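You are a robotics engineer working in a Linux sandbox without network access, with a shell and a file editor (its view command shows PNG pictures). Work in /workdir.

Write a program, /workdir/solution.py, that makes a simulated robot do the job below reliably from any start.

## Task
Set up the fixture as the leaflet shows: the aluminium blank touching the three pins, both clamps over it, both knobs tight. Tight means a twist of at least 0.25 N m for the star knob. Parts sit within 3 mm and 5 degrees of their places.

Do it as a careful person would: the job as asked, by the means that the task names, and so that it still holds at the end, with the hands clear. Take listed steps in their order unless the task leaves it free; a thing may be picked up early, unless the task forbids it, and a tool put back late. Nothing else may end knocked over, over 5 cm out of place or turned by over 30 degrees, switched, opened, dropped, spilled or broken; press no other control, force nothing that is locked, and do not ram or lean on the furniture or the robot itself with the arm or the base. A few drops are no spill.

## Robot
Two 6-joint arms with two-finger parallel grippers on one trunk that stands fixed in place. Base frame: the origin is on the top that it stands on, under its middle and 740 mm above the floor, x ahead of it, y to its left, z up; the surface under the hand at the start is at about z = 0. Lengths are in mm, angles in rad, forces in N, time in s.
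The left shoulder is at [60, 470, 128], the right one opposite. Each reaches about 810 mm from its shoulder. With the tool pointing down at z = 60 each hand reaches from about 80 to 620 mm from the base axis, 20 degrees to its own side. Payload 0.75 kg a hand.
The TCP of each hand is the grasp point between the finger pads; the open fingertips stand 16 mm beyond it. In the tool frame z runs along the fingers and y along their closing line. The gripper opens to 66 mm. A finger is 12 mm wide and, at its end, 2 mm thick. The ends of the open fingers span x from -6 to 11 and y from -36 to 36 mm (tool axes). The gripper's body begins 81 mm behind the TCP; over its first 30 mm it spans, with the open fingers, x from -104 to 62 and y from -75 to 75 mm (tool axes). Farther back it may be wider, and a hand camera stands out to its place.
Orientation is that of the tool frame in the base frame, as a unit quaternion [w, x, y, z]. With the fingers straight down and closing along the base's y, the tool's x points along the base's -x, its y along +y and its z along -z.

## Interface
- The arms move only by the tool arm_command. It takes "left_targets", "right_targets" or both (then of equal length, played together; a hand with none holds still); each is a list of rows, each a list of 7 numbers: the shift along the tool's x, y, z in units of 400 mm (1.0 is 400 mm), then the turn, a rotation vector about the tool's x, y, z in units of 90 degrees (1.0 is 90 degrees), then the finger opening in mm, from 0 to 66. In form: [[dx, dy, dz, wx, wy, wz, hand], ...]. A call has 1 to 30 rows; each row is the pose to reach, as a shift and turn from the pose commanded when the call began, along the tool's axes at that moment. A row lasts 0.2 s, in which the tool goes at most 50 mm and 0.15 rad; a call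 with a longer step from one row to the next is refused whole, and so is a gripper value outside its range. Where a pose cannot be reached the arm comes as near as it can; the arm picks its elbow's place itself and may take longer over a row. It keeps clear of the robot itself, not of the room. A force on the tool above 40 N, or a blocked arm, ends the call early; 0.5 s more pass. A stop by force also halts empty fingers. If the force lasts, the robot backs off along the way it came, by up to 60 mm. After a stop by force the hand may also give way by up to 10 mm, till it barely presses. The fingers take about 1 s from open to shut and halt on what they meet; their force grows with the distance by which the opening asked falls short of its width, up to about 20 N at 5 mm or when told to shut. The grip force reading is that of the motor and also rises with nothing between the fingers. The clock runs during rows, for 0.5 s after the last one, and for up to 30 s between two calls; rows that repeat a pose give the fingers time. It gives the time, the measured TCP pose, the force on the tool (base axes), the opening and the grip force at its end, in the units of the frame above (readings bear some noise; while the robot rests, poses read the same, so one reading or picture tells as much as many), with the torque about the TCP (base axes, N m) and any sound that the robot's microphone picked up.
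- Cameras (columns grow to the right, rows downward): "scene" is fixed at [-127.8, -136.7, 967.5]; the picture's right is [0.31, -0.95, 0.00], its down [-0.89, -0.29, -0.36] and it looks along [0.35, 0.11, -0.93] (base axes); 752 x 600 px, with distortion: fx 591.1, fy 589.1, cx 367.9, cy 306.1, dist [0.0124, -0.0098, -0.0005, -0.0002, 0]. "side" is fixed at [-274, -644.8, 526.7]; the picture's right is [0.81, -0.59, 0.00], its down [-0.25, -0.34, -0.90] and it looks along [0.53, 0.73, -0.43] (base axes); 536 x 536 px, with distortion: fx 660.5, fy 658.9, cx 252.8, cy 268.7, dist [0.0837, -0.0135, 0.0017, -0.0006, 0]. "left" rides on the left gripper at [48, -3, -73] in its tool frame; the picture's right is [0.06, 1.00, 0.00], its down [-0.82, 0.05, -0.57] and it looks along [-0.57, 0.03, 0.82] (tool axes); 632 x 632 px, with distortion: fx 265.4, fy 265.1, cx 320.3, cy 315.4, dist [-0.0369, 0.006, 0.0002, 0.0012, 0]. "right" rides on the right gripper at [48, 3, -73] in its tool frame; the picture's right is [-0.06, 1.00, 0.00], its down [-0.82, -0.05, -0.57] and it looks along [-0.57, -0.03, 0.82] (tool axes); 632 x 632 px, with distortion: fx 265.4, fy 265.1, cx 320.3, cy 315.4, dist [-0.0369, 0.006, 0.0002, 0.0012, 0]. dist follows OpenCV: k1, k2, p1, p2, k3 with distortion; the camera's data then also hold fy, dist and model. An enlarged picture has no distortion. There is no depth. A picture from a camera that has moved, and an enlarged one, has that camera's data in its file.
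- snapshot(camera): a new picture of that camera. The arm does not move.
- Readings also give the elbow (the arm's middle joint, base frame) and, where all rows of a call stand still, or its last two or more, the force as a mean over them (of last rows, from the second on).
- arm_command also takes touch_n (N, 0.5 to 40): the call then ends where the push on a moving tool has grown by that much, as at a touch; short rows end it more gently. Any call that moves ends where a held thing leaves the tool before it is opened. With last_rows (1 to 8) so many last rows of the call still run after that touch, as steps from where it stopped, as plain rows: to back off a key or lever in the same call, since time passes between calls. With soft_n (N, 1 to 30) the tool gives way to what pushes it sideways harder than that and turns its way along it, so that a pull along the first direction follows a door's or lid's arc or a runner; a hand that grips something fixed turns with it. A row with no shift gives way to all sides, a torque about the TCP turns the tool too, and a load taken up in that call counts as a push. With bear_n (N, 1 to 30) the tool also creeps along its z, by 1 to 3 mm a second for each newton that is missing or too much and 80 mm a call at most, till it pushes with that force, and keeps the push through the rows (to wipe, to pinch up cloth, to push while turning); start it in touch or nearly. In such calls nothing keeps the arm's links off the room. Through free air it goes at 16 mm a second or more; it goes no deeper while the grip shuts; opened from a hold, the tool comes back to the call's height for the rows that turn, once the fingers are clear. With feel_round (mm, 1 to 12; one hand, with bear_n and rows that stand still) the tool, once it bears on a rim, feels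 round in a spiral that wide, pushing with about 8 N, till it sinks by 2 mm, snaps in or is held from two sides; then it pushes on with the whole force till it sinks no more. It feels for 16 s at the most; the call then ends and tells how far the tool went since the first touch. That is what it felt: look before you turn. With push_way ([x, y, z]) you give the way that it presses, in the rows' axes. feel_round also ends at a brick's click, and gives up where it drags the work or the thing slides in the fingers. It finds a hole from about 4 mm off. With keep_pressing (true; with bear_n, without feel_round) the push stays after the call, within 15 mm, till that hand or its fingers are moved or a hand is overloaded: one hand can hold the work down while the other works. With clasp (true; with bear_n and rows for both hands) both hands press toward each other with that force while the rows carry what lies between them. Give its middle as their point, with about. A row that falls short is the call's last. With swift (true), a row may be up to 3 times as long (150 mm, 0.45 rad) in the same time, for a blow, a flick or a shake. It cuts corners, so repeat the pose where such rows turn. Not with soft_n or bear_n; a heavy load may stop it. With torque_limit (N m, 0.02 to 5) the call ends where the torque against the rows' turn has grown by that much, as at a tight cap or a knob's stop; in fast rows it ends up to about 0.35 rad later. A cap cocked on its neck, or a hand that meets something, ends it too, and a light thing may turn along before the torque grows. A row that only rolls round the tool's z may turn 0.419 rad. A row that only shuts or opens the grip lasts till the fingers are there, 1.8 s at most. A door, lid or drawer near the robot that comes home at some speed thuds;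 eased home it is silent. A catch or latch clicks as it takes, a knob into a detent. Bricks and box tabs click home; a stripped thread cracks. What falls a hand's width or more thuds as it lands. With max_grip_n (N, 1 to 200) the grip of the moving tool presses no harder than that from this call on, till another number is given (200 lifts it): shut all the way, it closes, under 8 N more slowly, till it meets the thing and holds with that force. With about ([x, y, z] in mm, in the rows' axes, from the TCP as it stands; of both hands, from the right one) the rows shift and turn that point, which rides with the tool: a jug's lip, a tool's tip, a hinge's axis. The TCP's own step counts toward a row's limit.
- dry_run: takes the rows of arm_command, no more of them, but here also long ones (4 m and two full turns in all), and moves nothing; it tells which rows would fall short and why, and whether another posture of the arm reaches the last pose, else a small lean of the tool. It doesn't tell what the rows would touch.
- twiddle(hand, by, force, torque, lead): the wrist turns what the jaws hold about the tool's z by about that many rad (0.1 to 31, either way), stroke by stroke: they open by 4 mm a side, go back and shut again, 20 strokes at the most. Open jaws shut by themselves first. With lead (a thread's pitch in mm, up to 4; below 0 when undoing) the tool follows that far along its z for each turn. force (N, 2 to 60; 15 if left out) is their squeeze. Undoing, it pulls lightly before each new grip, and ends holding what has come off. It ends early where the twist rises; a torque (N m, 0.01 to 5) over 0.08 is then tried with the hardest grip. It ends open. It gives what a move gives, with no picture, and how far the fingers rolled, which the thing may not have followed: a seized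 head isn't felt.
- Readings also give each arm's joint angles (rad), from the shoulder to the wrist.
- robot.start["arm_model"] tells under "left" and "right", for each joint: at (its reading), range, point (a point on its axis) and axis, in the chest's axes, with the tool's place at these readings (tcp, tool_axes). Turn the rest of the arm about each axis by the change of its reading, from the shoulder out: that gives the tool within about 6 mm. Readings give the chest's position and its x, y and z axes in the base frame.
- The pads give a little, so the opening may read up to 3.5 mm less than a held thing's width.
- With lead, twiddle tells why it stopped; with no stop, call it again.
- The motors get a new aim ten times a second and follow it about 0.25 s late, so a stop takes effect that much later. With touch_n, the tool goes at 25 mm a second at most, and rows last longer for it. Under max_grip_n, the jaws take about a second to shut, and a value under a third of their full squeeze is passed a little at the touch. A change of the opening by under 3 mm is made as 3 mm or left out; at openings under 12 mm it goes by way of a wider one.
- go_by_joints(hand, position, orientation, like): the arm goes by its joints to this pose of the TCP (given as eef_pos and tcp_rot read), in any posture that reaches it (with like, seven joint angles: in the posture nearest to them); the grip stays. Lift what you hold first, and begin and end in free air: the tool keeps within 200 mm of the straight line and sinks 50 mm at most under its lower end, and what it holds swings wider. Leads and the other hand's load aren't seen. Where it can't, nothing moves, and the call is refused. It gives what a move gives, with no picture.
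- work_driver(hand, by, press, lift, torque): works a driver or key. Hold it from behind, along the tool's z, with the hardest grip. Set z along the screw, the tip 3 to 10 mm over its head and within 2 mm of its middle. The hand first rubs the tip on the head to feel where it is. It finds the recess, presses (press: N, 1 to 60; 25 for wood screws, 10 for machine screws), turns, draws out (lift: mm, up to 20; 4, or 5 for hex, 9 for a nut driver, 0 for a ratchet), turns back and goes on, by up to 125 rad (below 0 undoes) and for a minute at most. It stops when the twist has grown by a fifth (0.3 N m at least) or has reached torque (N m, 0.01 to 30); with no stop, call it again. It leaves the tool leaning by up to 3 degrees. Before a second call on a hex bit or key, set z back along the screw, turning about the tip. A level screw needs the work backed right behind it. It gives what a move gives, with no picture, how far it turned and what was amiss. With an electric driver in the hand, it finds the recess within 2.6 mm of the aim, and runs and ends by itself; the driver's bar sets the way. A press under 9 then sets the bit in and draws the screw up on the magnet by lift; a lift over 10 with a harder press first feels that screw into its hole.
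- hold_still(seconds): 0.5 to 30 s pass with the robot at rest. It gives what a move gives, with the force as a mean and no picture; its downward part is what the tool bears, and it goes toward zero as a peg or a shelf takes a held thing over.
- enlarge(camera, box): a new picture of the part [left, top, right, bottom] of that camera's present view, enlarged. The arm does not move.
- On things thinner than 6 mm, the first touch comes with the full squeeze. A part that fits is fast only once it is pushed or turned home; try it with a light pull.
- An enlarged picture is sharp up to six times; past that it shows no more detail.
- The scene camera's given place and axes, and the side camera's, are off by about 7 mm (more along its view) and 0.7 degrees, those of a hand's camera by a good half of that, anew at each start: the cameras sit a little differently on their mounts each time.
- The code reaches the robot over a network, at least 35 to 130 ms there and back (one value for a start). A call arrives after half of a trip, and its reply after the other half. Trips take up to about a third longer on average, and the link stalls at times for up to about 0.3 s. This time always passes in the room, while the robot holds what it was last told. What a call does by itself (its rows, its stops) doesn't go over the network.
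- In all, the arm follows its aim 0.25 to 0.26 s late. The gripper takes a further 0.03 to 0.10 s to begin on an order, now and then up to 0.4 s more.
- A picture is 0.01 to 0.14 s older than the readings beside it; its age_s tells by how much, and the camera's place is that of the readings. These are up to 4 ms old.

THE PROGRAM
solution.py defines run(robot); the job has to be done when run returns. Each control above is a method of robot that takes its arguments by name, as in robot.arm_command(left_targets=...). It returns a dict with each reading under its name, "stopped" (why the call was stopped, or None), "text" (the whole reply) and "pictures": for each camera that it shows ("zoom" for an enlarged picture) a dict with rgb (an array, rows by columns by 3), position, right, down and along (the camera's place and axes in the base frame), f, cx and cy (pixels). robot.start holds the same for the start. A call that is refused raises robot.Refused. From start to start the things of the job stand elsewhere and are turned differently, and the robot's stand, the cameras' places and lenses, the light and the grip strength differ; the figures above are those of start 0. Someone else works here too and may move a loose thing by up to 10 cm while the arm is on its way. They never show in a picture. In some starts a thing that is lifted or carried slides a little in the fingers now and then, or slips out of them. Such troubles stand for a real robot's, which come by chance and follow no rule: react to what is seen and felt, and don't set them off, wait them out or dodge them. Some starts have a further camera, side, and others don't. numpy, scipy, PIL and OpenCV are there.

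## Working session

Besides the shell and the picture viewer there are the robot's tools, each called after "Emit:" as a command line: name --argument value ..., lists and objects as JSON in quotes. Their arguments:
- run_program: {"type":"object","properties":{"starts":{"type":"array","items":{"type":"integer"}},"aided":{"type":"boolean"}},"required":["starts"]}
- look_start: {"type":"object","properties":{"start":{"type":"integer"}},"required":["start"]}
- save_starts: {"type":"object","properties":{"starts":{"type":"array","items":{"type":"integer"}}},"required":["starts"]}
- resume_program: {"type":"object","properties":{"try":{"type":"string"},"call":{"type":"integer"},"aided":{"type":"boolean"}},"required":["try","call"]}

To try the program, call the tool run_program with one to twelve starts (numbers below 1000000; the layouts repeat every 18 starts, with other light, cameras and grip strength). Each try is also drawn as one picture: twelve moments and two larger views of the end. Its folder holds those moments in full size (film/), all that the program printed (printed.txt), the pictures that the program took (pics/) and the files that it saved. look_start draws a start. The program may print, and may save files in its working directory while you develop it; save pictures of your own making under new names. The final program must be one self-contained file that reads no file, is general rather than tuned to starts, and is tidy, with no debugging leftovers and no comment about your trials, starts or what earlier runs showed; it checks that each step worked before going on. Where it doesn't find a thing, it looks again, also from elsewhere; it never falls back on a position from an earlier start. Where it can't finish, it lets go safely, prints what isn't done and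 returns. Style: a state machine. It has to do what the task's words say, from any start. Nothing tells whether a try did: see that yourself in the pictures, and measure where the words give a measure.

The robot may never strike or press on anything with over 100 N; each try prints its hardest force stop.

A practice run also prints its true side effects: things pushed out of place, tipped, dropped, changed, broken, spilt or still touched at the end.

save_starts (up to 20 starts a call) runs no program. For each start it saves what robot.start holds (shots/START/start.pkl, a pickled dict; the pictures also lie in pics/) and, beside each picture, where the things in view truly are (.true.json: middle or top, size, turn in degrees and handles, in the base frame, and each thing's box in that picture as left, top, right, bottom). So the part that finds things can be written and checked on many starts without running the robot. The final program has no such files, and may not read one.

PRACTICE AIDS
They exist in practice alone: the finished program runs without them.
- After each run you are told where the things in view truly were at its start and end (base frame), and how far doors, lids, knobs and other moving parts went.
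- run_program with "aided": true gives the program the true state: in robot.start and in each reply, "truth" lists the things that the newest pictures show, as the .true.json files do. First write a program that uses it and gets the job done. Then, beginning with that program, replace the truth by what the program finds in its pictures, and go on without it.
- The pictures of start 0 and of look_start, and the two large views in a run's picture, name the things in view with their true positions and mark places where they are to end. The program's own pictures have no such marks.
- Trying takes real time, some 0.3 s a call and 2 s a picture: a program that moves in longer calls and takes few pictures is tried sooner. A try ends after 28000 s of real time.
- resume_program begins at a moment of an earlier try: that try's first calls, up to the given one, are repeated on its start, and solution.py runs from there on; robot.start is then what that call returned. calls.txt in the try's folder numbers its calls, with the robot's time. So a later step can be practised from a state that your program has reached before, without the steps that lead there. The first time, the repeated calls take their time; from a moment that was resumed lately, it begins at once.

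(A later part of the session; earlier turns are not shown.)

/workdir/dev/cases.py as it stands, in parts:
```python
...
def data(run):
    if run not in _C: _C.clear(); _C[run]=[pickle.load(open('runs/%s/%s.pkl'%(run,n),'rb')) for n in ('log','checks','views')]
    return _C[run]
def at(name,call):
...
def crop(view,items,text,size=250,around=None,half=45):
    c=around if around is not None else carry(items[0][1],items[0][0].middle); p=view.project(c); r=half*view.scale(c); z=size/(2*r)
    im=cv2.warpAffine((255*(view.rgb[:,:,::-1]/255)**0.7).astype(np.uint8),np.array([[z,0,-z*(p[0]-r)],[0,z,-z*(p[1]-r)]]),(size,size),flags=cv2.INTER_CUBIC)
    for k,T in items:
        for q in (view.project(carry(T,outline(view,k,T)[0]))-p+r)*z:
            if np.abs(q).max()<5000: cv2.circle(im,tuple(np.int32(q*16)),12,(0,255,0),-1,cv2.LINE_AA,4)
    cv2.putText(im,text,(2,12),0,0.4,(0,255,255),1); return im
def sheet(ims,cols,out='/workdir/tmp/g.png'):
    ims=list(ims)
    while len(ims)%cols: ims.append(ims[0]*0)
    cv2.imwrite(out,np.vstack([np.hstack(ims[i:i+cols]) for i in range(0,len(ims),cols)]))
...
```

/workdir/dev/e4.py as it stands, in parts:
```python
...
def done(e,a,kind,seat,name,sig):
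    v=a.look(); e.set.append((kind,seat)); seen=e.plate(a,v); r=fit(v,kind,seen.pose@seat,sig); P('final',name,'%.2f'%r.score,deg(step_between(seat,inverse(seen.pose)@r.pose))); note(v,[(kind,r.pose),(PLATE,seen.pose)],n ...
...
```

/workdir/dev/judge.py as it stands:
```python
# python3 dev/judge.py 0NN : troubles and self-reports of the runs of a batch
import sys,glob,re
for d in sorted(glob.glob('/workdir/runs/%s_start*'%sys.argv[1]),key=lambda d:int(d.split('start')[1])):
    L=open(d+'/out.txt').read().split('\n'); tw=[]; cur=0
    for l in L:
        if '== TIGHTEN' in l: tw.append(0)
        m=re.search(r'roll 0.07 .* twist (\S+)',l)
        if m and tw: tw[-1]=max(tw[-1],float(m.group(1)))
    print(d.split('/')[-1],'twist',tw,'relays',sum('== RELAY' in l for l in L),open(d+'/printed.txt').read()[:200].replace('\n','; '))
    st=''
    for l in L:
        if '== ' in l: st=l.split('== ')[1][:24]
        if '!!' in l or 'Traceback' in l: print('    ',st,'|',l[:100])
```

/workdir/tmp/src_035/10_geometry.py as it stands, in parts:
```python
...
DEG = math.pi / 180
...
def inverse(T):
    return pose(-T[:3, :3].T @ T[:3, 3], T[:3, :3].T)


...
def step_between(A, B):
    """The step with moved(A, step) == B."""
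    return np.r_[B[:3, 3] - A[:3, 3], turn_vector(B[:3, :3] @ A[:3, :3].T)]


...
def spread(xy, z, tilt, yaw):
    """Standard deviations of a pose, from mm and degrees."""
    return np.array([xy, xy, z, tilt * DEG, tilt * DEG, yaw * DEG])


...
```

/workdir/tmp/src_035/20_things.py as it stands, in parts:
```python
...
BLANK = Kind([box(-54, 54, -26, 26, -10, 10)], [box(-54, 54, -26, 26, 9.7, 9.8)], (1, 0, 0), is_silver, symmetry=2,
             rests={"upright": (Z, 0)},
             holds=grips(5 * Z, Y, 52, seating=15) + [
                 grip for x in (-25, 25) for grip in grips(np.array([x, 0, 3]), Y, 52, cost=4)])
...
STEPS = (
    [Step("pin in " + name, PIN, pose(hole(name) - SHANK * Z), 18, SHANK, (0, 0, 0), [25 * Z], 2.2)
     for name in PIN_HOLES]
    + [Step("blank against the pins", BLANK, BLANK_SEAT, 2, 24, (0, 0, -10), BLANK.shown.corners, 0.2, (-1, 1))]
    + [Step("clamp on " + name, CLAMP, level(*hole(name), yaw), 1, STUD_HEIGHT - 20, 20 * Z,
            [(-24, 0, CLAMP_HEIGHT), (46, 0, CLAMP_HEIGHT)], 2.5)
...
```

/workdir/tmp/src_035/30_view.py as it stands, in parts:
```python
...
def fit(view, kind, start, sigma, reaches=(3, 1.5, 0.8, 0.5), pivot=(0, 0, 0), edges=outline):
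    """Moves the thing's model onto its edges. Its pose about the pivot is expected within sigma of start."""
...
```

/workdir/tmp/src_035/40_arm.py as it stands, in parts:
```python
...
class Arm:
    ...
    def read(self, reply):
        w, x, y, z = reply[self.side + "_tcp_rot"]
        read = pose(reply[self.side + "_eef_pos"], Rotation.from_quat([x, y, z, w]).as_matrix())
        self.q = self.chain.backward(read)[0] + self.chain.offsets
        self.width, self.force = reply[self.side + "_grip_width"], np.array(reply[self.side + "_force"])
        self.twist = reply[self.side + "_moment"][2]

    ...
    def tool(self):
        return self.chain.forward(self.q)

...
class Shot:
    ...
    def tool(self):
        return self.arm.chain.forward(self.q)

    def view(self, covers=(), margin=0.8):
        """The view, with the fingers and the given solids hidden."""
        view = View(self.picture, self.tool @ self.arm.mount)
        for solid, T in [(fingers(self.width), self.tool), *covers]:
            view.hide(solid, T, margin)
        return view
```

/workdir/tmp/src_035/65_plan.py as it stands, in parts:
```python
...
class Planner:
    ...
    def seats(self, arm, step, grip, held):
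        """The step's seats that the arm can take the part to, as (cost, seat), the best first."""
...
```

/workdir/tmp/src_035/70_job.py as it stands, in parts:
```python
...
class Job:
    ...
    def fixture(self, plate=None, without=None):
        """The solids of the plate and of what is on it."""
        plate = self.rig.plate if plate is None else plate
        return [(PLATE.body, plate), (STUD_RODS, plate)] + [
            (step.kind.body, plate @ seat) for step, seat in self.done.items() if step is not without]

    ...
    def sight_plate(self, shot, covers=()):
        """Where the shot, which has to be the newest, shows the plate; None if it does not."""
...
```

```bash
cd /workdir && python3 dev/judge.py 036; ls runs/036_start366 runs/036_start366/film; cat runs/036_start366/out.txt | cut -c1-200 | sed -n 1,200p
```

```text
036_start360 twist [0.59, 0.7] relays 0 
036_start361 twist [0.8, 0.82] relays 3 
     GRASP clamp on B6 left t | [431] !! Stopped stopped in row 4 (left hand): the held thing left the tool; the commanded pose is n
036_start362 twist [0.58, 0.54] relays 5 
     SEAT pin in A4 left t=19 | [123] !! Stopped stopped in row 8 (left hand): the held thing left the tool; the commanded pose is n
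     SEAT clamp on B6 right t | [447] !! Stopped stopped in row 8 (right hand): the held thing left the tool; the commanded pose is 
036_start363 twist [0.57, 0.59] relays 1 
     GRASP blank against the  | [216] !! Trouble the fingers did not close on the part
036_start364 twist [0.77, 0.67] relays 2 
036_start365 twist [0.57, 0.68] relays 0 
036_start366 twist [0.73, 0.55] relays 2 In doubt: blank against the pins; 
     SEAT clamp on B6 right t | [321] !! Stopped stopped in row 16 (right hand): the held thing left the tool; the commanded pose is
036_start367 twist [0.54, 0.72] relays 4 
     SEAT pin in A4 left t=18 | [117] !! Stopped stopped in row 3 (left hand): the held thing left the tool; the commanded pose is n
     SEAT blank against the p | [270] !! Stopped stopped in row 7 (left hand): the held thing left the tool; the commanded pose is n
     GRASP knob tight on D3 r | [577] !! Trouble the part is not where it was
036_start368 twist [0.56, 0.6] relays 1 
036_start369 twist [0.93, 0.64] relays 0 
runs/036_start366:
calls.txt
checks.pkl
film
film.png
log.pkl
map0019.png
map0028.png
map0038.png
n0041_find.jpg
n0045_find.jpg
n0060_load.jpg
n0064_load.jpg
n0068_load.jpg
n0087_seated_pin.jpg
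n0091_find.jpg
n0095_find.jpg
n0108_load.jpg
n0111_load.jpg
n0113_load.jpg
n0129_seated_pin.jpg
n0133_find.jpg
n0137_find.jpg
n0150_load.jpg
n0153_load.jpg
n0156_load.jpg
n0177_seated_pin.jpg
n0181_find.jpg
n0185_find.jpg
n0200_load.jpg
n0204_load.jpg
n0206_load.jpg
n0226_seated_blank.jpg
n0232_find.jpg
n0236_find.jpg
n0252_load.jpg
n0256_load.jpg
n0258_load.jpg
n0281_seated_clamp.jpg
n0288_find.jpg
n0293_find.jpg
n0319_load.jpg
n0328_find.jpg
n0335_find.jpg
n0347_load.jpg
n0352_load.jpg
n0365_find.jpg
n0371_find.jpg
n0389_load.jpg
n0392_load.jpg
n0405_find.jpg
n0410_find.jpg
n0424_load.jpg
n0428_load.jpg
n0430_load.jpg
n0451_seated_clamp.jpg
n0457_find.jpg
n0461_find.jpg
n0481_load.jpg
n0484_load.jpg
n0487_load.jpg
n0505_seated_knob.jpg
n0583_seated_knob.jpg
n0589_find.jpg
n0593_find.jpg
n0607_load.jpg
n0610_load.jpg
n0613_load.jpg
n0630_seated_knob.jpg
n0696_seated_knob.jpg
n0699_seated_blank.jpg
n0699_seated_clamp.jpg
n0699_seated_knob.jpg
n0699_seated_pin.jpg
n0702_seated_blank.jpg
n0706_seated_blank.jpg
out.txt
pics
printed.txt
solution.py
views.pkl

runs/036_start366/film:
00_0s.png
01_39s.png
02_88s.png
03_128s.png
04_183s.png
05_287s.png
06_397s.png
07_607s.png
08_711s.png
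09_832s.png
10_1025s.png
11_1149s.png
[0] == SURVEY  left t=0
[3]  fingers True
[3]  plate 0.94 569 [294.4  43.2  16.1]
[5]  fingers True
[5]  plate 0.94 309 [ 0.7 -5.3 -2.4 -0.6 -0.1  0.1]
[7]  fingers False
[7]  plate 0.77 259 [ 1.8 -0.4 -1.5  0.1  0.5  0. ]
[9]  fingers True
[9]  no plate
[12]  fingers True
[12]  plate 0.94 545 [ 0.8  2.8 -4.5 -1.1 -2.2  3.8]
[14]  fingers True
[14]  no plate
[16]  fingers True
[16]  plate 0.79 378 [-1.7 10.1 -5.6  0.7  0.6  0.3]
[18]  fingers True
[18]  no plate
[18] == CALIBRATE  right t=26
[21]  plate 0.95 600 [ 0.6 -1.8 -0.7 -0.  -0.1 -0.1]
[24]  plate 0.90 646 [ 0.1 -0.5  0.   0.  -0.3 -0.1]
[27]  plate 0.90 643 [ 1.2 -1.2  0.5 -0.4 -0.2 -0.1]
[31]  plate 0.90 595 [ 1.3  0.9  2.8  0.1  0.1 -0. ]
[34]  plate 0.85 612 [1.1 0.3 1.  0.2 0.1 0.1]
[37]  plate 0.88 635 [ 0.  -0.   0.5 -0.  -0.3  0. ]
[37] == NEXT  left t=71
[37] == LOCATE pin in A2 left t=71
[37]  parts pin [('upright', 304, 362, 25, 0.82, 0.0), ('side', 334, 545, 8, 0.53, 0.0), ('upright', 322, 464, 25, 0.5, 0.0)]
[37]  parts pin [('upright', 303, 363, 25, 0.79, 0.0), ('side', 334, 549, 8, 0.55, 0.0), ('upright', 327, 470, 25, 0.54, 0.0)]
[37]  parts pin [('side', 131, -75, 8, 0.88, 0.0), ('upright', 123, 124, 24, 0.86, 0.0), ('upright', 302, 362, 25, 0.82, 0.0)]
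[37]  parts pin [('upright', 302, 362, 25, 0.76, 0.0)]
[37]  parts pin []
[37]  parts pin []
[37]  parts pin [('upright', 130, -60, 25, 0.77, 0.0)]
[37]  parts pin []
[41]  parts pin [('upright', 131, -59, 24, 0.76, 0.0)]
[41] == GRASP pin in A2 left t=77
[42]  plan left direct w 16 o 38 c 0 tilt 0 at [128.  -61.5  35.8] q [1.4 0.7 1.1 0.  1.3 0.8] effort 0.3
[45]  parts pin [('upright', 131, -59, 24, 0.91, 0.0)]
[47]  settle 2 [0.1 0.4 0.3]
[57]  press 10 [ 0.1 -0.1 -1.8] strain 0.0 F [  1.2 -10.3   0.1]
[57]  settle 0 [ 0.1 -0.1 -0.8]
[60]  load 1.00 [-0.3  0.3 -0.9  0.  -0.  -0. ] vs plan [ 0.5  0.3 -1.7  0.   0.1 -0. ] w 14.6
[60] == SEAT pin in A2 left t=107
[61]  route [[127, -60, 52], [151, -53, 52], [175, -46, 52], [200, -39, 69], [224, -32, 68], [248, -25, 68], [266, -12, 68], [279, 8, 68], [291, 27, 68], [303, 47, 68], [315, 66, 68], [327, 86, 68], [
[64]  load 1.00 [ 0.2 -0.  -0.3 -0.  -0.  -0. ] vs plan [ 0.7  0.3 -1.9 -0.   0.1 -0. ] w 14.6
[64]  plate 0.82 693 [ 0.4 -0.6  0.4  0.1  0.   0. ]
[67]  settle 3 [ 0.7  0.1 -0. ]
[68]  load 1.00 [-0.   0.1  0.  -0.  -0.  -0. ] vs plan [ 0.6  0.3 -1.9 -0.   0.1 -0. ] w 14.6
[68]  plate 0.85 625 [ 0.3 -0.5  0.   0.2 -0.2  0. ]
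[72]  settle 4 [-0.2 -0.6  0.3]
[78]  press 6 [ 0.1  0.6 -2.3] strain 2.9 F [-0.5  0.5  1.3]
[83]  press 5 [0.2 0.6 1.6] strain 6.2 F [-1.9  3.8 11. ]
[86] == VERIFY pin in A2 left t=143
[87]  plate 0.82 759 [ 0.2 -0.3  0.3  0.1  0.1  0. ]
[87]  seated pin in A2 0.84 share 0.88 [ 0.1  0.5 -0.8  0.4 -0.2  0. ] z -13.9 True
[87] == NEXT pin in A2 left t=143
[87] == LOCATE pin in A4 left t=143
[91]  parts pin [('upright', 124, 124, 23, 0.98, 0.0)]
[91] == GRASP pin in A4 left t=148
[92]  plan left direct w 16 o 38 c 0 tilt 2 at [120.9 120.3  35.1] q [1.4 0.2 2.  0.1 0.9 0.8] effort 0.1
[95]  parts pin [('upright', 124, 123, 24, 0.86, 0.0)]
[96]  settle 1 [-0.6 -0.4 -1. ]
[105]  press 9 [-0.1  0.4 -0.9] strain 0.0 F [ 0.5 -0.6  2.7]
[105]  settle 0 [-0.1  0.4  0.1]
[108]  load 1.00 [-0.2  0.3 -0.6  0.  -0.1  0. ] vs plan [-0.6  0.3 -1.1  0.  -0.   0. ] w 14.6
[108] == SEAT pin in A4 left t=176
[109]  route [[121, 122, 53], [162, 123, 53], [204, 123, 69], [246, 123, 69], [268, 100, 75], [289, 78, 73], [311, 55, 69], [332, 32, 69]]
[111]  load 1.00 [ 0.3  0.2 -0.3  0.   0.  -0. ] vs plan [-0.3  0.5 -1.4  0.   0.  -0. ] w 14.6
[111]  plate 0.86 706 [ 0.   0.3  0.1 -0.2  0.  -0. ]
[112]  settle 1 [ 0.1 -0.5  0.7]
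[113]  load 1.00 [-0.  -0.2 -0.1  0.  -0.1  0. ] vs plan [-0.4  0.3 -1.5  0.  -0.1  0. ] w 14.6
[113]  plate 0.85 634 [-0.1  0.3  0.1 -0.1  0.1  0. ]
[117]  settle 4 [-0.1  0.4 -1.1]
[120]  press 3 [ 0.5 -0.3  0.2] strain 0.9 F [ 0.1 -0.4  2. ]
[125]  press 5 [ 0.4 -0.4  2.2] strain 6.3 F [ 2.2 -2.  11.5]
[128] == VERIFY pin in A4 left t=205
[129]  plate 0.82 740 [-0.   0.4 -0.  -0.1  0.  -0. ]
[129]  seated pin in A4 0.86 share 0.85 [-0.1  0.   0.2 -0.1 -0.4 -0.1] z -12.8 True
[129] == NEXT pin in A4 left t=205
[129] == LOCATE pin in B1 left t=205
[133]  parts pin [('upright', 304, 362, 23, 0.96, 0.0)]
[133] == GRASP pin in B1 left t=212
[134]  plan left direct w 16 o 38 c 0 tilt 2 at [307.4 362.3  35.6] q [ 0.4 -0.1  2.4  0.   0.8 -0.5] effort 0.2
[137]  parts pin [('upright', 304, 362, 24, 0.91, 0.0)]
[139]  settle 2 [ 0.1 -0.1 -0.6]
[147]  press 8 [-0.   0.6 -0.5] strain 0.0 F [ 0.9 -1.4  3.7]
[147]  settle 0 [-0.   0.6  0.5]
[150]  load 0.96 [-0.2  0.4 -0.2  0.   0.  -0. ] vs plan [-1.5  0.4 -0.7  0.  -0.4 -0. ] w 14.6
[150] == SEAT pin in B1 left t=236
[151]  route [[306, 364, 54], [305, 327, 53], [305, 291, 53], [304, 254, 54], [303, 217, 74], [303, 181, 74], [302, 144, 69], [302, 126, 69]]
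[153]  load 1.00 [-0.   0.  -0.1  0.  -0.1  0. ] vs plan [-1.5  0.4 -0.8  0.  -0.5 -0. ] w 14.6
[153]  plate 0.83 566 [-0.1 -0.5  0.2  0.1 -0.1 -0. ]
[155]  settle 2 [ 0.4 -0.5 -2.2]
[156]  load 0.94 [ 0.1 -0.  -0.2  0.  -0.   0. ] vs plan [-1.4  0.4 -1.   0.1 -0.6 -0. ] w 14.6
[156]  plate 0.82 513 [ 0.4 -0.7 -0.1  0.  -0.2  0.1]
[164]  settle 8 [-0.6  0.1  1.1]
[168]  press 4 [-0.   0.6 -1.3] strain 0.5 F [-0.1  1.   2.5]
[173]  press 5 [0.1 0.  2. ] strain 6.2 F [-3.   5.3 17.5]
[176] == VERIFY pin in B1 left t=273
[177]  plate 0.83 608 [-0.2 -0.2  0.2 -0.1  0.1 -0. ]
[177]  seated pin in B1 0.80 share 0.88 [ 0.4 -0.  -1.2  0.3 -0.   0.1] z -14.2 True
[177] == NEXT pin in B1 left t=273
[177] == LOCATE blank against the pins left t=273
[177]  parts blank [('upright', 465, 320, 20, 0.76, 0.0)]
[177]  parts blank [('upright', 464, 321, 20, 0.95, 0.0)]
[177]  parts blank [('upright', 463, 320, 20, 0.89, 0.0)]
[177]  parts blank []
[177]  parts blank []
[177]  parts blank []
[177]  parts blank []
[177]  parts blank []
[181]  parts blank [('upright', 465, 321, 20, 0.97, 0.0)]
[181] == GRASP blank against the pins left t=279
[182]  plan left direct w 52 o 66.0 c 0 tilt 0 at [468.9 320.2  24.8] q [ 0.4  0.4  1.7  0.   1.  -0.2] effort 0.0
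[185]  parts blank [('upright', 465, 321, 19, 0.98, 0.0)]
[186]  settle 1 [-0.9  0.1 -0.7]
[197]  press 11 [ 0.   0.4 -0.5] strain 0.0 F [ 1.3 -0.1  2.7]
[197]  settle 0 [0.  0.4 0.5]
[200]  load 1.00 [ 0.1  0.3  0.2 -0.1 -0.3  0. ] vs plan [-0.4  0.3 -0.6 -0.1 -0.3  0. ] w 51.5
[200] == SEAT blank against the pins left t=304
[201]  route [[465, 322, 42], [449, 299, 42], [434, 275, 42], [418, 251, 53], [402, 228, 80], [387, 204, 80], [371, 181, 79], [355, 157, 82], [340, 134, 82], [324, 110, 82], [308, 86, 82], [293, 63, 8
[204]  load 0.94 [ 0.2 -0.1  3.5  0.3  0.1  0.1] vs plan [-0.2  0.2  2.9  0.2 -0.2  0.1] w 51.5
[204]  plate 0.93 198 [ 0.3 -0.1  0.4 -0.1 -0.5 -0.1]
[205]  settle 1 [ 0.9 -0.4  0.1]
[206]  load 0.93 [-0.  -0.   0.   0.3  0.   0. ] vs plan [-0.2  0.2  2.9  0.4 -0.1  0.1] w 51.5
[206]  plate 0.89 210 [-0.3  0.2  0.2  0.  -0.5  0.1]
[209]  settle 3 [-0.2  0.4 -0.2]
[212]  press 3 [ 0.3 -0.8 -0.1] strain 0.0 F [-1.8  5.1 -2. ]
[217]  press 5 [-0.5  0.6 -0.5] strain 0.0 F [0.8 0.2 0.1]
[225] == VERIFY blank against the pins left t=342
[226]  plate 0.82 317 [ 0.6 -0.2  0.4  0.  -0.2  0.1]
[226]  seated blank against the pins 1.00 share 1.00 [ 0.3  0.6 -0.3  0.   0.1 -0. ] z 9.7 True
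[226] == NEXT blank against the pins left t=342
[226] == LOCATE clamp on D3 left t=342
[226]  parts clamp [('upright', 415, -197, 7, 0.91, 0.0)]
[226]  parts clamp [('upright', 411, 10, 6, 0.9, 0.0)]
[226]  parts clamp []
[226]  parts clamp []
[226]  parts clamp [('upright', 414, -196, 7, 0.86, 0.0), ('upright', 412, 11, 7, 0.78, 0.0)]
[226]  parts clamp [('upright', 413, -195, 7, 0.92, 0.0), ('upright', 409, 11, 7, 0.91, 0.0)]
[226]  parts clamp [('upright', 413, -196, 7, 0.92, 0.0)]
[226]  parts clamp [('upright', 412, -194, 7, 0.91, 0.0)]
[232]  parts clamp [('upright', 413, -196, 8, 0.92, 0.0)]
[232] == GRASP clamp on D3 right t=358
[233]  plan right direct w 24 o 46 c 0 tilt 3 at [ 412.6 -198.6   30.2] q [ 0.7  0.5  1.6 -0.1  1.1  2.3] effort 0.3
[236]  parts clamp [('upright', 414, -196, 8, 0.92, 0.0)]
[237]  settle 1 [-0.2 -0.   0.4]
[248]  press 11 [-0.2 -1.  -2.5] strain 0.0 F [-2.3 -2.4  1.9]
[249]  settle 1 [-0.1 -0.5 -1.4]
[252]  load 0.99 [ 0.4 -0.4 -0.4  0.4  0.7  0.5] vs plan [ 0.4 -0.4 -1.4  0.4  0.4  0.5] w 23.4
[252] == SEAT clamp on D3 right t=388
[253]  route [[410, -200, 46], [401, -186, 46], [392, -172, 46], [384, -158, 47], [375, -145, 66], [366, -131, 84], [357, -117, 85], [348, -103, 85], [339, -89, 84], [330, -75, 84], [321, -61, 94], [3
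[256]  load 1.00 [ 0.7  0.2  3.6 -0.3  1.8 -0.3] vs plan [ 1.  -0.2  2.1  0.1  2.2  0.1] w 23.4
[256]  plate 0.95 444 [ 1.6 -0.2  0.9 -0.3  0.  -0.1]
[257]  settle 1 [-0.8  0.1  2.5]
[258]  load 1.00 [ 0.3  0.  -0.2 -0.1  0.8 -0. ] vs plan [ 1.3 -0.2  2.  -0.   3.   0.1] w 23.4
[258]  plate 0.92 409 [ 0.9  0.3  0.6 -0.1 -0.  -0. ]
[263]  settle 5 [-0.5 -0.1 -1.8]
[266]  press 3 [ 0.3  0.6 -0.2] strain 1.2 F [-0.2 -0.8  0.8]
[277]  press 11 [0.3 0.2 3.1] strain 10.7 F [0.  4.9 9.9]
[280] == VERIFY clamp on D3 right t=433
[281]  plate 0.94 427 [ 0.3  0.1  0.4 -0.1  0.1  0. ]
[281]  seated clamp on D3 0.90 share 0.94 [ 0.4 -0.6  0.   0.  -0.3  0.2] z 0.0 True
[281] == NEXT clamp on D3 right t=433
[281] == LOCATE clamp on B6 right t=433
[288]  parts clamp [('upright', 413, 11, 7, 0.93, 0.0)]
[288] == GRASP clamp on B6 left t=452
[289] dry right hand would fall short: row 5, 6, 7 (row 5: the arm would meet the other arm; short by 23.0 mm and 0.017 rad; no clear posture reaches the last p
[289]  plan right direct w 24 o 46 c 0 tilt 17 at [412.8  11.1  29.7] q [ 1.   0.8  1.1 -0.2  1.   0.4] effort 0.7
[293]  parts clamp [('upright', 411, 11, 8, 0.96, 0.0)]
[296]  settle 3 [ 0.9 -0.9  0.6]
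[315]  press 19 [-0.4  1.   0.1] strain 2.8 F [2.1 4.5 1.7]
[316]  settle 1 [-0.2  0.4  0.8]
[319]  load 0.94 [-0.4 -0.2 -0.1  0.4  0.2  0.2] vs plan [-0.2 -0.2 -0.9  0.4  0.3  0.2] w 23.4
[319] == SEAT clamp on B6 right t=498
[320]  route [[410, 5, 53], [399, 3, 60], [389, 0, 58], [378, -2, 70], [368, -5, 77], [358, -7, 76], [347, -9, 84], [337, -12, 99], [326, -14, 107], [316, -17, 119], [305, -19, 118], [300, -20, 98]]
[321] STOPPED stopped in row 16 (right hand): the held thing left the tool; the commanded pose is now the measured one
[321] !! Stopped stopped in row 16 (right hand): the held thing left the tool; the commanded pose is now the measured one
[321] == RECOVER clamp on B6 right t=503
[324] == NEXT clamp on B6 right t=507
[324] == LOCATE clamp on B6 right t=507
[328]  parts clamp [('right', 347, -6, 28, 0.81, 16.0)]
[328] == GRASP clamp on B6 right t=511
[330]  put down (array([380.8, 374.7,  46.5]), array([-0.9,  0. , -0.5]))
[330]  plan left relay w 12 o 34 c 0 tilt 30 at [333.8   1.2  35.6] q [ 1.   0.5  1.7 -0.2  0.5 -2.8] effort 6.2
[335]  parts clamp [('right', 349, -6, 28, 0.84, 16.0)]
[336]  settle 1 [-0.6 -0.7 -1.3]
[344]  press 8 [ 0.3  0.5 -0.2] strain 0.0 F [0.3 0.8 2.2]
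[344]  settle 0 [0.3 0.5 0.8]
[347]  load 0.84 [ 0.8  0.6  0.8 -1.1  0.8  0.6] vs plan [-0.9  0.6  2.6 -1.1  0.7  0.6] w 11.8
[347] == RELAY clamp on B6 left t=546
[348]  put down (array([383. , 296. ,  46.4]), array([-0.9, -0. , -0.5]))
[348]  route [[335, 4, 79], [337, 16, 78], [339, 28, 80], [341, 40, 83], [342, 52, 87], [344, 64, 89], [346, 76, 90], [348, 87, 90], [350, 99, 90], [352, 111, 90], [354, 123, 89], [356, 135, 89], [358
[352]  load 0.88 [-0.2 -0.2  0.4  0.8 -0.5 -0.3] vs plan [-1.1  0.4  3.  -0.3  0.2  0.3] w 11.8
[353]  settle 1 [-0.4 -0.2 -0.4]
[358]  press 5 [0.5 0.3 8.1] strain 6.3 F [4.6 2.  7.7]
[361] == LOCATE clamp on B6 left t=580
[365]  parts clamp [('heel', 371, 301, 34, 0.9, 0.0)]
[365] == GRASP clamp on B6 left t=586
[367]  put down (array([356. , 283.4,  32.2]), array([ 0.7,  0. , -0.7]))
```

```bash
cd /workdir && grep -v -E "route|settle|parts|put down" runs/036_start366/out.txt | cut -c1-170 | awk -F'[][]' '$2>=365' | grep -v -E "\] +(press|plate|roll|wrench)" | head -70; grep -E "^\[(69|70)" runs/036_start366/out.txt | cut -c1-150 | tail -22; cat dev/cases.py
```

```text
[365] == GRASP clamp on B6 left t=586
[367]  plan left relay w 24 o 46 c 0 tilt 45 at [378.6 286.8  41.2] q [ 0.7  0.7  1.4  0.3  1.8 -2.8] effort 3.3
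[389]  load 0.90 [-0.1  0.3  0.1  0.2  0.4 -0.2] vs plan [ 1.1  0.3 -0.9  0.2  0.5 -0.2] w 23.4
[389] == RELAY clamp on B6 left t=623
[392]  load 0.91 [ 0.9 -2.2 -0.   2.8  0.9  2.9] vs plan [ 2.  -1.8 -0.9  3.   1.4  2.7] w 23.4
[401] == LOCATE clamp on B6 left t=642
[405] == GRASP clamp on B6 left t=648
[406]  plan left direct w 24 o 46 c 0 tilt 18 at [365.7 276.9  30. ] q [ 0.4  0.3  1.9 -0.3  1.1  2.3] effort 0.7
[424]  load 0.86 [ 1.1 -0.3  2.3  0.8  2.2  0.4] vs plan [ 1.3 -0.3  1.9  0.8  2.2  0.4] w 23.4
[424] == SEAT clamp on B6 left t=677
[428]  load 1.00 [ 1.1  0.3 -0.7 -0.6  0.6  0.1] vs plan [ 2.5 -0.1  1.2  0.2  2.8  0.4] w 23.4
[430]  load 1.00 [-0.   0.2  0.  -0.3  0.  -0. ] vs plan [ 2.4  0.1  1.2 -0.1  2.8  0.4] w 23.4
[450] == VERIFY clamp on B6 left t=716
[451]  seated clamp on B6 0.86 share 0.93 [-0.6  0.7  0.   0.7 -0.2  0.1] z 0.0 True
[451] == NEXT clamp on B6 left t=716
[451] == LOCATE knob tight on D3 left t=716
[457] == GRASP knob tight on D3 right t=743
[458]  plan right direct w 38 o 60 c 0 tilt 7 at [ 421.4 -105.1   25.6] q [ 0.8  0.6  1.4 -0.1  1.   0.2] effort 0.2
[481]  load 0.92 [-0.2 -0.2 -0.1  0.3 -0.8 -0.3] vs plan [-1.1 -0.2 -0.4  0.3 -0.9 -0.3] w 36.5
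[481] == SEAT knob tight on D3 right t=777
[484]  load 0.62 [ 0.   0.1 -0.3 -0.5 -0.5 -0.2] vs plan [-1.  -0.1 -0.7 -0.1 -1.4 -0.5] w 36.5
[487]  load 0.68 [ 0.1 -0.  -0.2 -0.2  0.3 -0.2] vs plan [-0.9 -0.1 -0.9 -0.3 -1.1 -0.7] w 36.5
[504] == VERIFY knob tight on D3 right t=809
[505]  seated knob tight on D3 0.56 share 0.00 [ 0.2  0.5  5.9 -0.1 -0.1 -1.1] z 37.9 True
[505] == TIGHTEN knob tight on D3 right t=809
[573] STOPPED stopped in row 8 (right hand): the torque grew by the amount asked; the commanded pose is now the measured one
[582] == VERIFY knob tight on D3 right t=939
[583]  seated knob tight on D3 0.50 share 0.03 [ 0.1  0.5 -1.   0.2 -0.1  4.1] z 31.0 True
[583] == NEXT knob tight on D3 right t=939
[583] == LOCATE knob tight on B6 right t=939
[589] == GRASP knob tight on B6 left t=952
[590]  plan left direct w 38 o 60 c 0 tilt 7 at [331.6 195.3  25.4] q [ 0.7  0.2  2.  -0.1  0.8  0.9] effort 0.3
[607]  load 0.63 [-0.6  0.3  0.1 -0.   0.9  0.2] vs plan [-2.   0.3 -0.5 -0.   0.4  0.2] w 36.5
[607] == SEAT knob tight on B6 left t=978
[610]  load 0.78 [-0.3 -0.1  0.1  0.5 -0.7  0.9] vs plan [-2.3  0.2 -0.3  0.4 -0.4  1.1] w 36.5
[613]  load 0.80 [-0.  -0.  -0.   0.1 -0.4 -0.3] vs plan [-2.4  0.1 -0.4  0.5 -0.7  0.8] w 36.5
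[629] == VERIFY knob tight on B6 left t=1009
[630]  seated knob tight on B6 0.72 share 0.04 [-0.  -0.1  5.9 -0.3 -0.1  0.5] z 37.9 True
[630] == TIGHTEN knob tight on B6 left t=1009
[688] STOPPED stopped in row 6 (left hand): the torque grew by the amount asked; the commanded pose is now the measured one
[695] == VERIFY knob tight on B6 left t=1125
[696]  seated knob tight on B6 0.51 share 0.02 [ 0.6  0.3 -7.4 -0.1 -0.3  2.1] z 31.6 True
[696] == NEXT knob tight on B6 left t=1125
[696] == CHECK  left t=1125
[699]  seated pin in A2 0.64 share 0.84 [-0.5 -0.   0.9  0.1 -0.   0.3] z -12.1 True
[699]  seated pin in A4 0.74 share 0.92 [-0.2  0.2 -0.2 -0.2 -0.1  0.1] z -13.2 True
[699]  seated pin in B1 0.67 share 0.77 [ 0.1  0.5 -2.1 -0.1 -0.1  0.2] z -15.1 True
[699]  seated blank against the pins 1.00 share 0.99 [-1.4  0.5  0.5 -0.6 -0.5 -1.7] z 10.5 False
[699]  seated clamp on D3 1.00 share 1.00 [ 0.2 -0.3 -0.5  0.  -0.2  0.5] z -0.5 True
[699]  seated clamp on B6 0.95 share 1.00 [-0.9 -0.2  1.8  0.   0.2 -0.8] z 1.8 True
[699]  seated knob tight on D3 0.62 share 0.01 [-0.   0.1 -7.2  0.1  0.1  3.1] z 31.8 True
[699]  seated knob tight on B6 0.62 share 0.04 [-0.2 -0.1 -0.9 -0.2 -0.2  1.9] z 31.1 True
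[702]  seated blank against the pins 1.00 share 0.99 [-1.5  0.5  0.4 -0.4  0.2 -1.6] z 10.4 False
[706]  seated blank against the pins 1.00 share 0.99 [-1.3  0.5  0.6 -0.3 -0.3 -1.7] z 10.6 False
[707] cpu 90
[696] == CHECK  left t=1125
[699]  plate 0.88 357 [ 0.2  0.2  0.2  0.   0.3 -0.1]
[699]  seated pin in A2 0.64 share 0.84 [-0.5 -0.   0.9  0.1 -0.   0.3] z -12.1 True
[699]  plate 0.88 357 [ 0.2  0.2  0.2  0.   0.3 -0.1]
[699]  seated pin in A4 0.74 share 0.92 [-0.2  0.2 -0.2 -0.2 -0.1  0.1] z -13.2 True
[699]  plate 0.88 357 [ 0.2  0.2  0.2  0.   0.2 -0.1]
[699]  seated pin in B1 0.67 share 0.77 [ 0.1  0.5 -2.1 -0.1 -0.1  0.2] z -15.1 True
[699]  plate 0.88 356 [ 0.1  0.2  0.2  0.   0.2 -0.1]
[699]  seated blank against the pins 1.00 share 0.99 [-1.4  0.5  0.5 -0.6 -0.5 -1.7] z 10.5 False
[699]  plate 0.88 356 [ 0.1  0.2  0.2  0.   0.2 -0.1]
[699]  seated clamp on D3 1.00 share 1.00 [ 0.2 -0.3 -0.5  0.  -0.2  0.5] z -0.5 True
[699]  plate 0.88 356 [ 0.1  0.2  0.2  0.   0.2 -0.1]
[699]  seated clamp on B6 0.95 share 1.00 [-0.9 -0.2  1.8  0.   0.2 -0.8] z 1.8 True
[699]  plate 0.88 356 [ 0.1  0.1  0.1  0.   0.2 -0.1]
[699]  seated knob tight on D3 0.62 share 0.01 [-0.   0.1 -7.2  0.1  0.1  3.1] z 31.8 True
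[699]  plate 0.88 356 [ 0.1  0.1  0.1  0.   0.2 -0.1]
[699]  seated knob tight on B6 0.62 share 0.04 [-0.2 -0.1 -0.9 -0.2 -0.2  1.9] z 31.1 True
[702]  plate 0.92 393 [ 0.2  0.  -0.1  0.1  0.4  0. ]
[702]  seated blank against the pins 1.00 share 0.99 [-1.5  0.5  0.4 -0.4  0.2 -1.6] z 10.4 False
[706]  plate 0.86 378 [-0.3  0.2 -0.1  0.   0.1  0. ]
[706]  seated blank against the pins 1.00 share 0.99 [-1.3  0.5  0.6 -0.3 -0.3 -1.7] z 10.6 False
[707] cpu 90
# exec'd helper: at(run,call) restores the job as it was at that picture and gives (J, shot, view record)
import sys, os, glob, pickle, shutil, time
os.chdir('/workdir'); SRC=os.environ.get('SRC','src')
exec(compile(''.join(open(f).read()+'\n\n' for f in sorted(glob.glob(SRC+'/*.py'))+['dev/trace.py']),'lib','exec'))
def P(*a): pass
def note(*a,**k): pass
np.set_printoptions(precision=2,suppress=True,linewidth=170)
KINDS={v:k for k,v in NAMES.items()}
class Fake:
    class Refused(Exception): pass
    def dry_run(s,**k): return {'text':''}
_C={}
def data(run):
    if run not in _C: _C.clear(); _C[run]=[pickle.load(open('runs/%s/%s.pkl'%(run,n),'rb')) for n in ('log','checks','views')]
    return _C[run]
def at(name,call):
    global JOB
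    run=name if 'start' in name else name.replace('_','_start'); L,C,V=data(run); LOG[:]=L
    _,state,blob=[c for c in C if c[0]<call][-1]; rec=Rec(Fake()); rec.start=_unpack(L[0][2]); J=Job(rec)
    u=_In(io.BytesIO(zlib.decompress(blob))); u.robot=rec; J.__dict__.update(u.load()); J.terrain.robot=Terrain(J.arms).robot; J.terrain.build(J.fixture()); JOB=J
    i=call
    while L[i][0]!='snapshot': i-=1
    side=L[i][1]['camera']; arm=[a for a in J.arms if a.side==side][0]; arm.read([l[2] for l in L[:i] if l[0]=='arm_command'][-1])
    s=Shot.__new__(Shot); s.arm,s.q,s.width=arm,arm.q,arm.width; s.picture={**_unpack(L[i][2])['pictures'][side],'_t':i}
    return J,s,([v for v in V if v['call']==call] or [None])[0]
def crop(view,items,text,size=250,around=None,half=45):
    c=around if around is not None else carry(items[0][1],items[0][0].middle); p=view.project(c); r=half*view.scale(c); z=size/(2*r)
    im=cv2.warpAffine((255*(view.rgb[:,:,::-1]/255)**0.7).astype(np.uint8),np.array([[z,0,-z*(p[0]-r)],[0,z,-z*(p[1]-r)]]),(size,size),flags=cv2.INTER_CUBIC)
    for k,T in items:
        for q in (view.project(carry(T,outline(view,k,T)[0]))-p+r)*z:
            if np.abs(q).max()<5000: cv2.circle(im,tuple(np.int32(q*16)),12,(0,255,0),-1,cv2.LINE_AA,4)
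    cv2.putText(im,text,(2,12),0,0.4,(0,255,255),1); return im
def sheet(ims,cols,out='/workdir/tmp/g.png'):
    ims=list(ims)
    while len(ims)%cols: ims.append(ims[0]*0)
    cv2.imwrite(out,np.vstack([np.hstack(ims[i:i+cols]) for i in range(0,len(ims),cols)]))
def brief(F,n=3): return [(f.rest,*np.round(f.place).astype(int).tolist(),round(float(f.score),2),f.floor) for f in F[:n]]
```

```bash
cd /workdir && cat > tmp/s20.py <<'EOF'
exec(open('/workdir/dev/cases.py').read())
run='036_start366'
L,C,V=data(run)
ims=[]
snaps=[i for i,l in enumerate(L) if l[0]=='snapshot' and i>=226]
step=STEPS[3]
for i in snaps:
    J,s,_=at(run,i+1 if False else i)
    if s.arm not in J.calibrated: continue
    seat=J.done.get(step, step.seats[0])
    try:
        covers=[(J.step.kind.body, s.tool@J.held)] if J.held is not None else []
        plate=J.sight_plate(s,covers)
        if plate is None: continue
        v=s.view(covers+[(so,T) for so,T in J.fixture(plate,step)[1:]])
        seen=fit(v,BLANK,plate@seat,spread(3,3,1,4),(5,3,1.5,.8,.5),pivot=BLANK.middle)
        d=step_between(seat,inverse(plate)@seen.pose)
        print(i,J.step.name if J.step else None,round(seen.score,2),seen.count,np.round(d[:3],1),np.round(d[3:]/DEG,1))
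        if i in (226,281,328,335,347,428,451,505,583,699): ims.append(crop(v,[(BLANK,plate@seat)],str(i),size=330,half=95))
    except Exception as e: print(i,e)
sheet(ims,4)
EOF
python3 tmp/s20.py
```

```text
226 blank against the pins 1.0 172 [-0.6  0.3 -0.3] [-0.1  0.  -0. ]
232 clamp on D3 0.0 0 [-0.  0.  0.] [0. 0. 0.]
256 clamp on D3 1.0 148 [-0.6  0.1  0.4] [ 0.2 -0.2 -0.1]
258 clamp on D3 1.0 156 [-0.6  0.   0.3] [ 0.2 -0.1 -0. ]
281 clamp on D3 0.91 182 [-0.5  0.2  0.3] [ 0.2 -0.3 -0.1]
288 clamp on B6 0.98 57 [-0.3  0.7 -0.3] [ 0.1  0.1 -0.3]
293 clamp on B6 0.0 2 [-0.  0.  0.] [ 0.  0. -0.]
328 clamp on B6 1.0 67 [-1.  -1.2  0.2] [-0.1 -0.1 -1.6]
335 clamp on B6 0.99 114 [-0.8 -1.6 -0.7] [ 0.2  0.3 -1.7]
347 clamp on B6 0.94 86 [-1.4 -1.8 -0.5] [ 0.3 -0.  -1.7]
352 clamp on B6 0.94 31 [-0.5 -0.6  0.5] [-0.4 -0.9  1. ]
365 clamp on B6 1.0 54 [-4.2 -0.5  1.8] [-0.3 -0.8 -1.4]
392 clamp on B6 1.0 21 [-0.4 -0.8 -0.2] [-0.1 -0.2 -1.1]
428 clamp on B6 1.0 94 [-0.4 -1.5 -0.1] [-0.  -0.1 -1.6]
430 clamp on B6 1.0 94 [-0.5 -1.6 -0.2] [-0.  -0.2 -1.5]
451 clamp on B6 0.83 132 [-0.4 -1.7 -0.2] [ 0.1 -0.3 -1.5]
457 knob tight on D3 1.0 50 [-0.1 -1.9  0.4] [ 0.  -0.2 -1.7]
461 knob tight on D3 0.0 0 [-0.  0.  0.] [-0. -0.  0.]
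481 knob tight on D3 0.0 0 [-0.  0.  0.] [ 0. -0. -0.]
484 knob tight on D3 1.0 74 [-0.3 -0.7  0.4] [ 0.1  0.  -1.7]
487 knob tight on D3 1.0 68 [-0.3 -0.7  0.2] [ 0.1  0.1 -1.7]
505 knob tight on D3 1.0 89 [-0.1 -1.2  0.7] [ 0.2 -0.1 -1.8]
509 knob tight on D3 1.0 142 [-0.4 -1.3  0.5] [ 0.  -0.2 -1.7]
517 knob tight on D3 1.0 161 [-0.5 -1.3  0.1] [ 0.2 -0.2 -1.7]
522 knob tight on D3 1.0 162 [-0.5 -1.4  0. ] [ 0.2 -0.2 -1.7]
531 knob tight on D3 1.0 163 [-0.6 -1.4  0.1] [ 0.2 -0.2 -1.7]
542 knob tight on D3 1.0 160 [-0.5 -1.3  0.1] [ 0.2 -0.2 -1.7]
550 knob tight on D3 1.0 165 [-0.5 -1.4  0. ] [ 0.2 -0.3 -1.7]
558 knob tight on D3 1.0 163 [-0.5 -1.4  0.1] [ 0.2 -0.1 -1.7]
571 knob tight on D3 1.0 164 [-0.5 -1.3  0.1] [ 0.2 -0.2 -1.7]
575 knob tight on D3 0.96 89 [-0.5 -1.5  0.4] [ 0.1 -0.1 -1.7]
583 knob tight on D3 0.99 78 [-0.4 -1.6  1. ] [ 0.5 -0.3 -1.9]
589 knob tight on B6 0.98 56 [-1.3 -0.9 -0. ] [-0.4 -0.4 -1.6]
593 knob tight on B6 1.0 50 [-0.1 -1.   0. ] [-0.  -0.2 -1.3]
607 knob tight on B6 0.89 45 [-0.2 -1.5 -0.2] [-0.1 -0.  -1. ]
610 knob tight on B6 1.0 104 [-0.7 -0.5 -0.6] [-0.  -0.3 -1.8]
613 knob tight on B6 1.0 104 [-0.7 -0.3 -0.8] [-0.  -0.4 -1.9]
630 knob tight on B6 1.0 92 [-0.6 -1.5  0.5] [ 0.  -0.2 -1.7]
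634 knob tight on B6 0.99 71 [-0.5 -1.4 -0.2] [ 0.1  0.1 -1.6]
645 knob tight on B6 0.96 55 [-1.1 -1.  -0.6] [-0.6  0.4 -1.3]
651 knob tight on B6 0.95 64 [-0.7 -1.3 -0.2] [-0.2  0.2 -1.5]
658 knob tight on B6 0.96 55 [-1.1 -0.9 -0.6] [-0.4  0.4 -1.4]
665 knob tight on B6 0.98 56 [-1.2 -1.3 -0.8] [-0.1  0.3 -1.4]
672 knob tight on B6 0.94 52 [-1.1 -0.9 -0.6] [-0.4  0.4 -1.4]
679 knob tight on B6 0.95 66 [-0.8 -1.2 -0.4] [-0.2  0.2 -1.5]
686 knob tight on B6 0.96 55 [-0.9 -1.1 -0.4] [-0.2  0.3 -1.5]
690 knob tight on B6 1.0 78 [-0.9 -0.6 -0.5] [-0.  -0.1 -1.9]
696 knob tight on B6 1.0 126 [-0.8 -0.8 -0.2] [-0.1 -0.2 -1.9]
699 None 1.0 110 [-0.4 -1.4  0.5] [ 0.5 -0.6 -1.7]
702 None 1.0 114 [-0.5 -1.5  0.4] [-0.2 -0.4 -1.6]
706 None 1.0 104 [-0.5 -1.3  0.6] [ 0.3 -0.3 -1.7]
```

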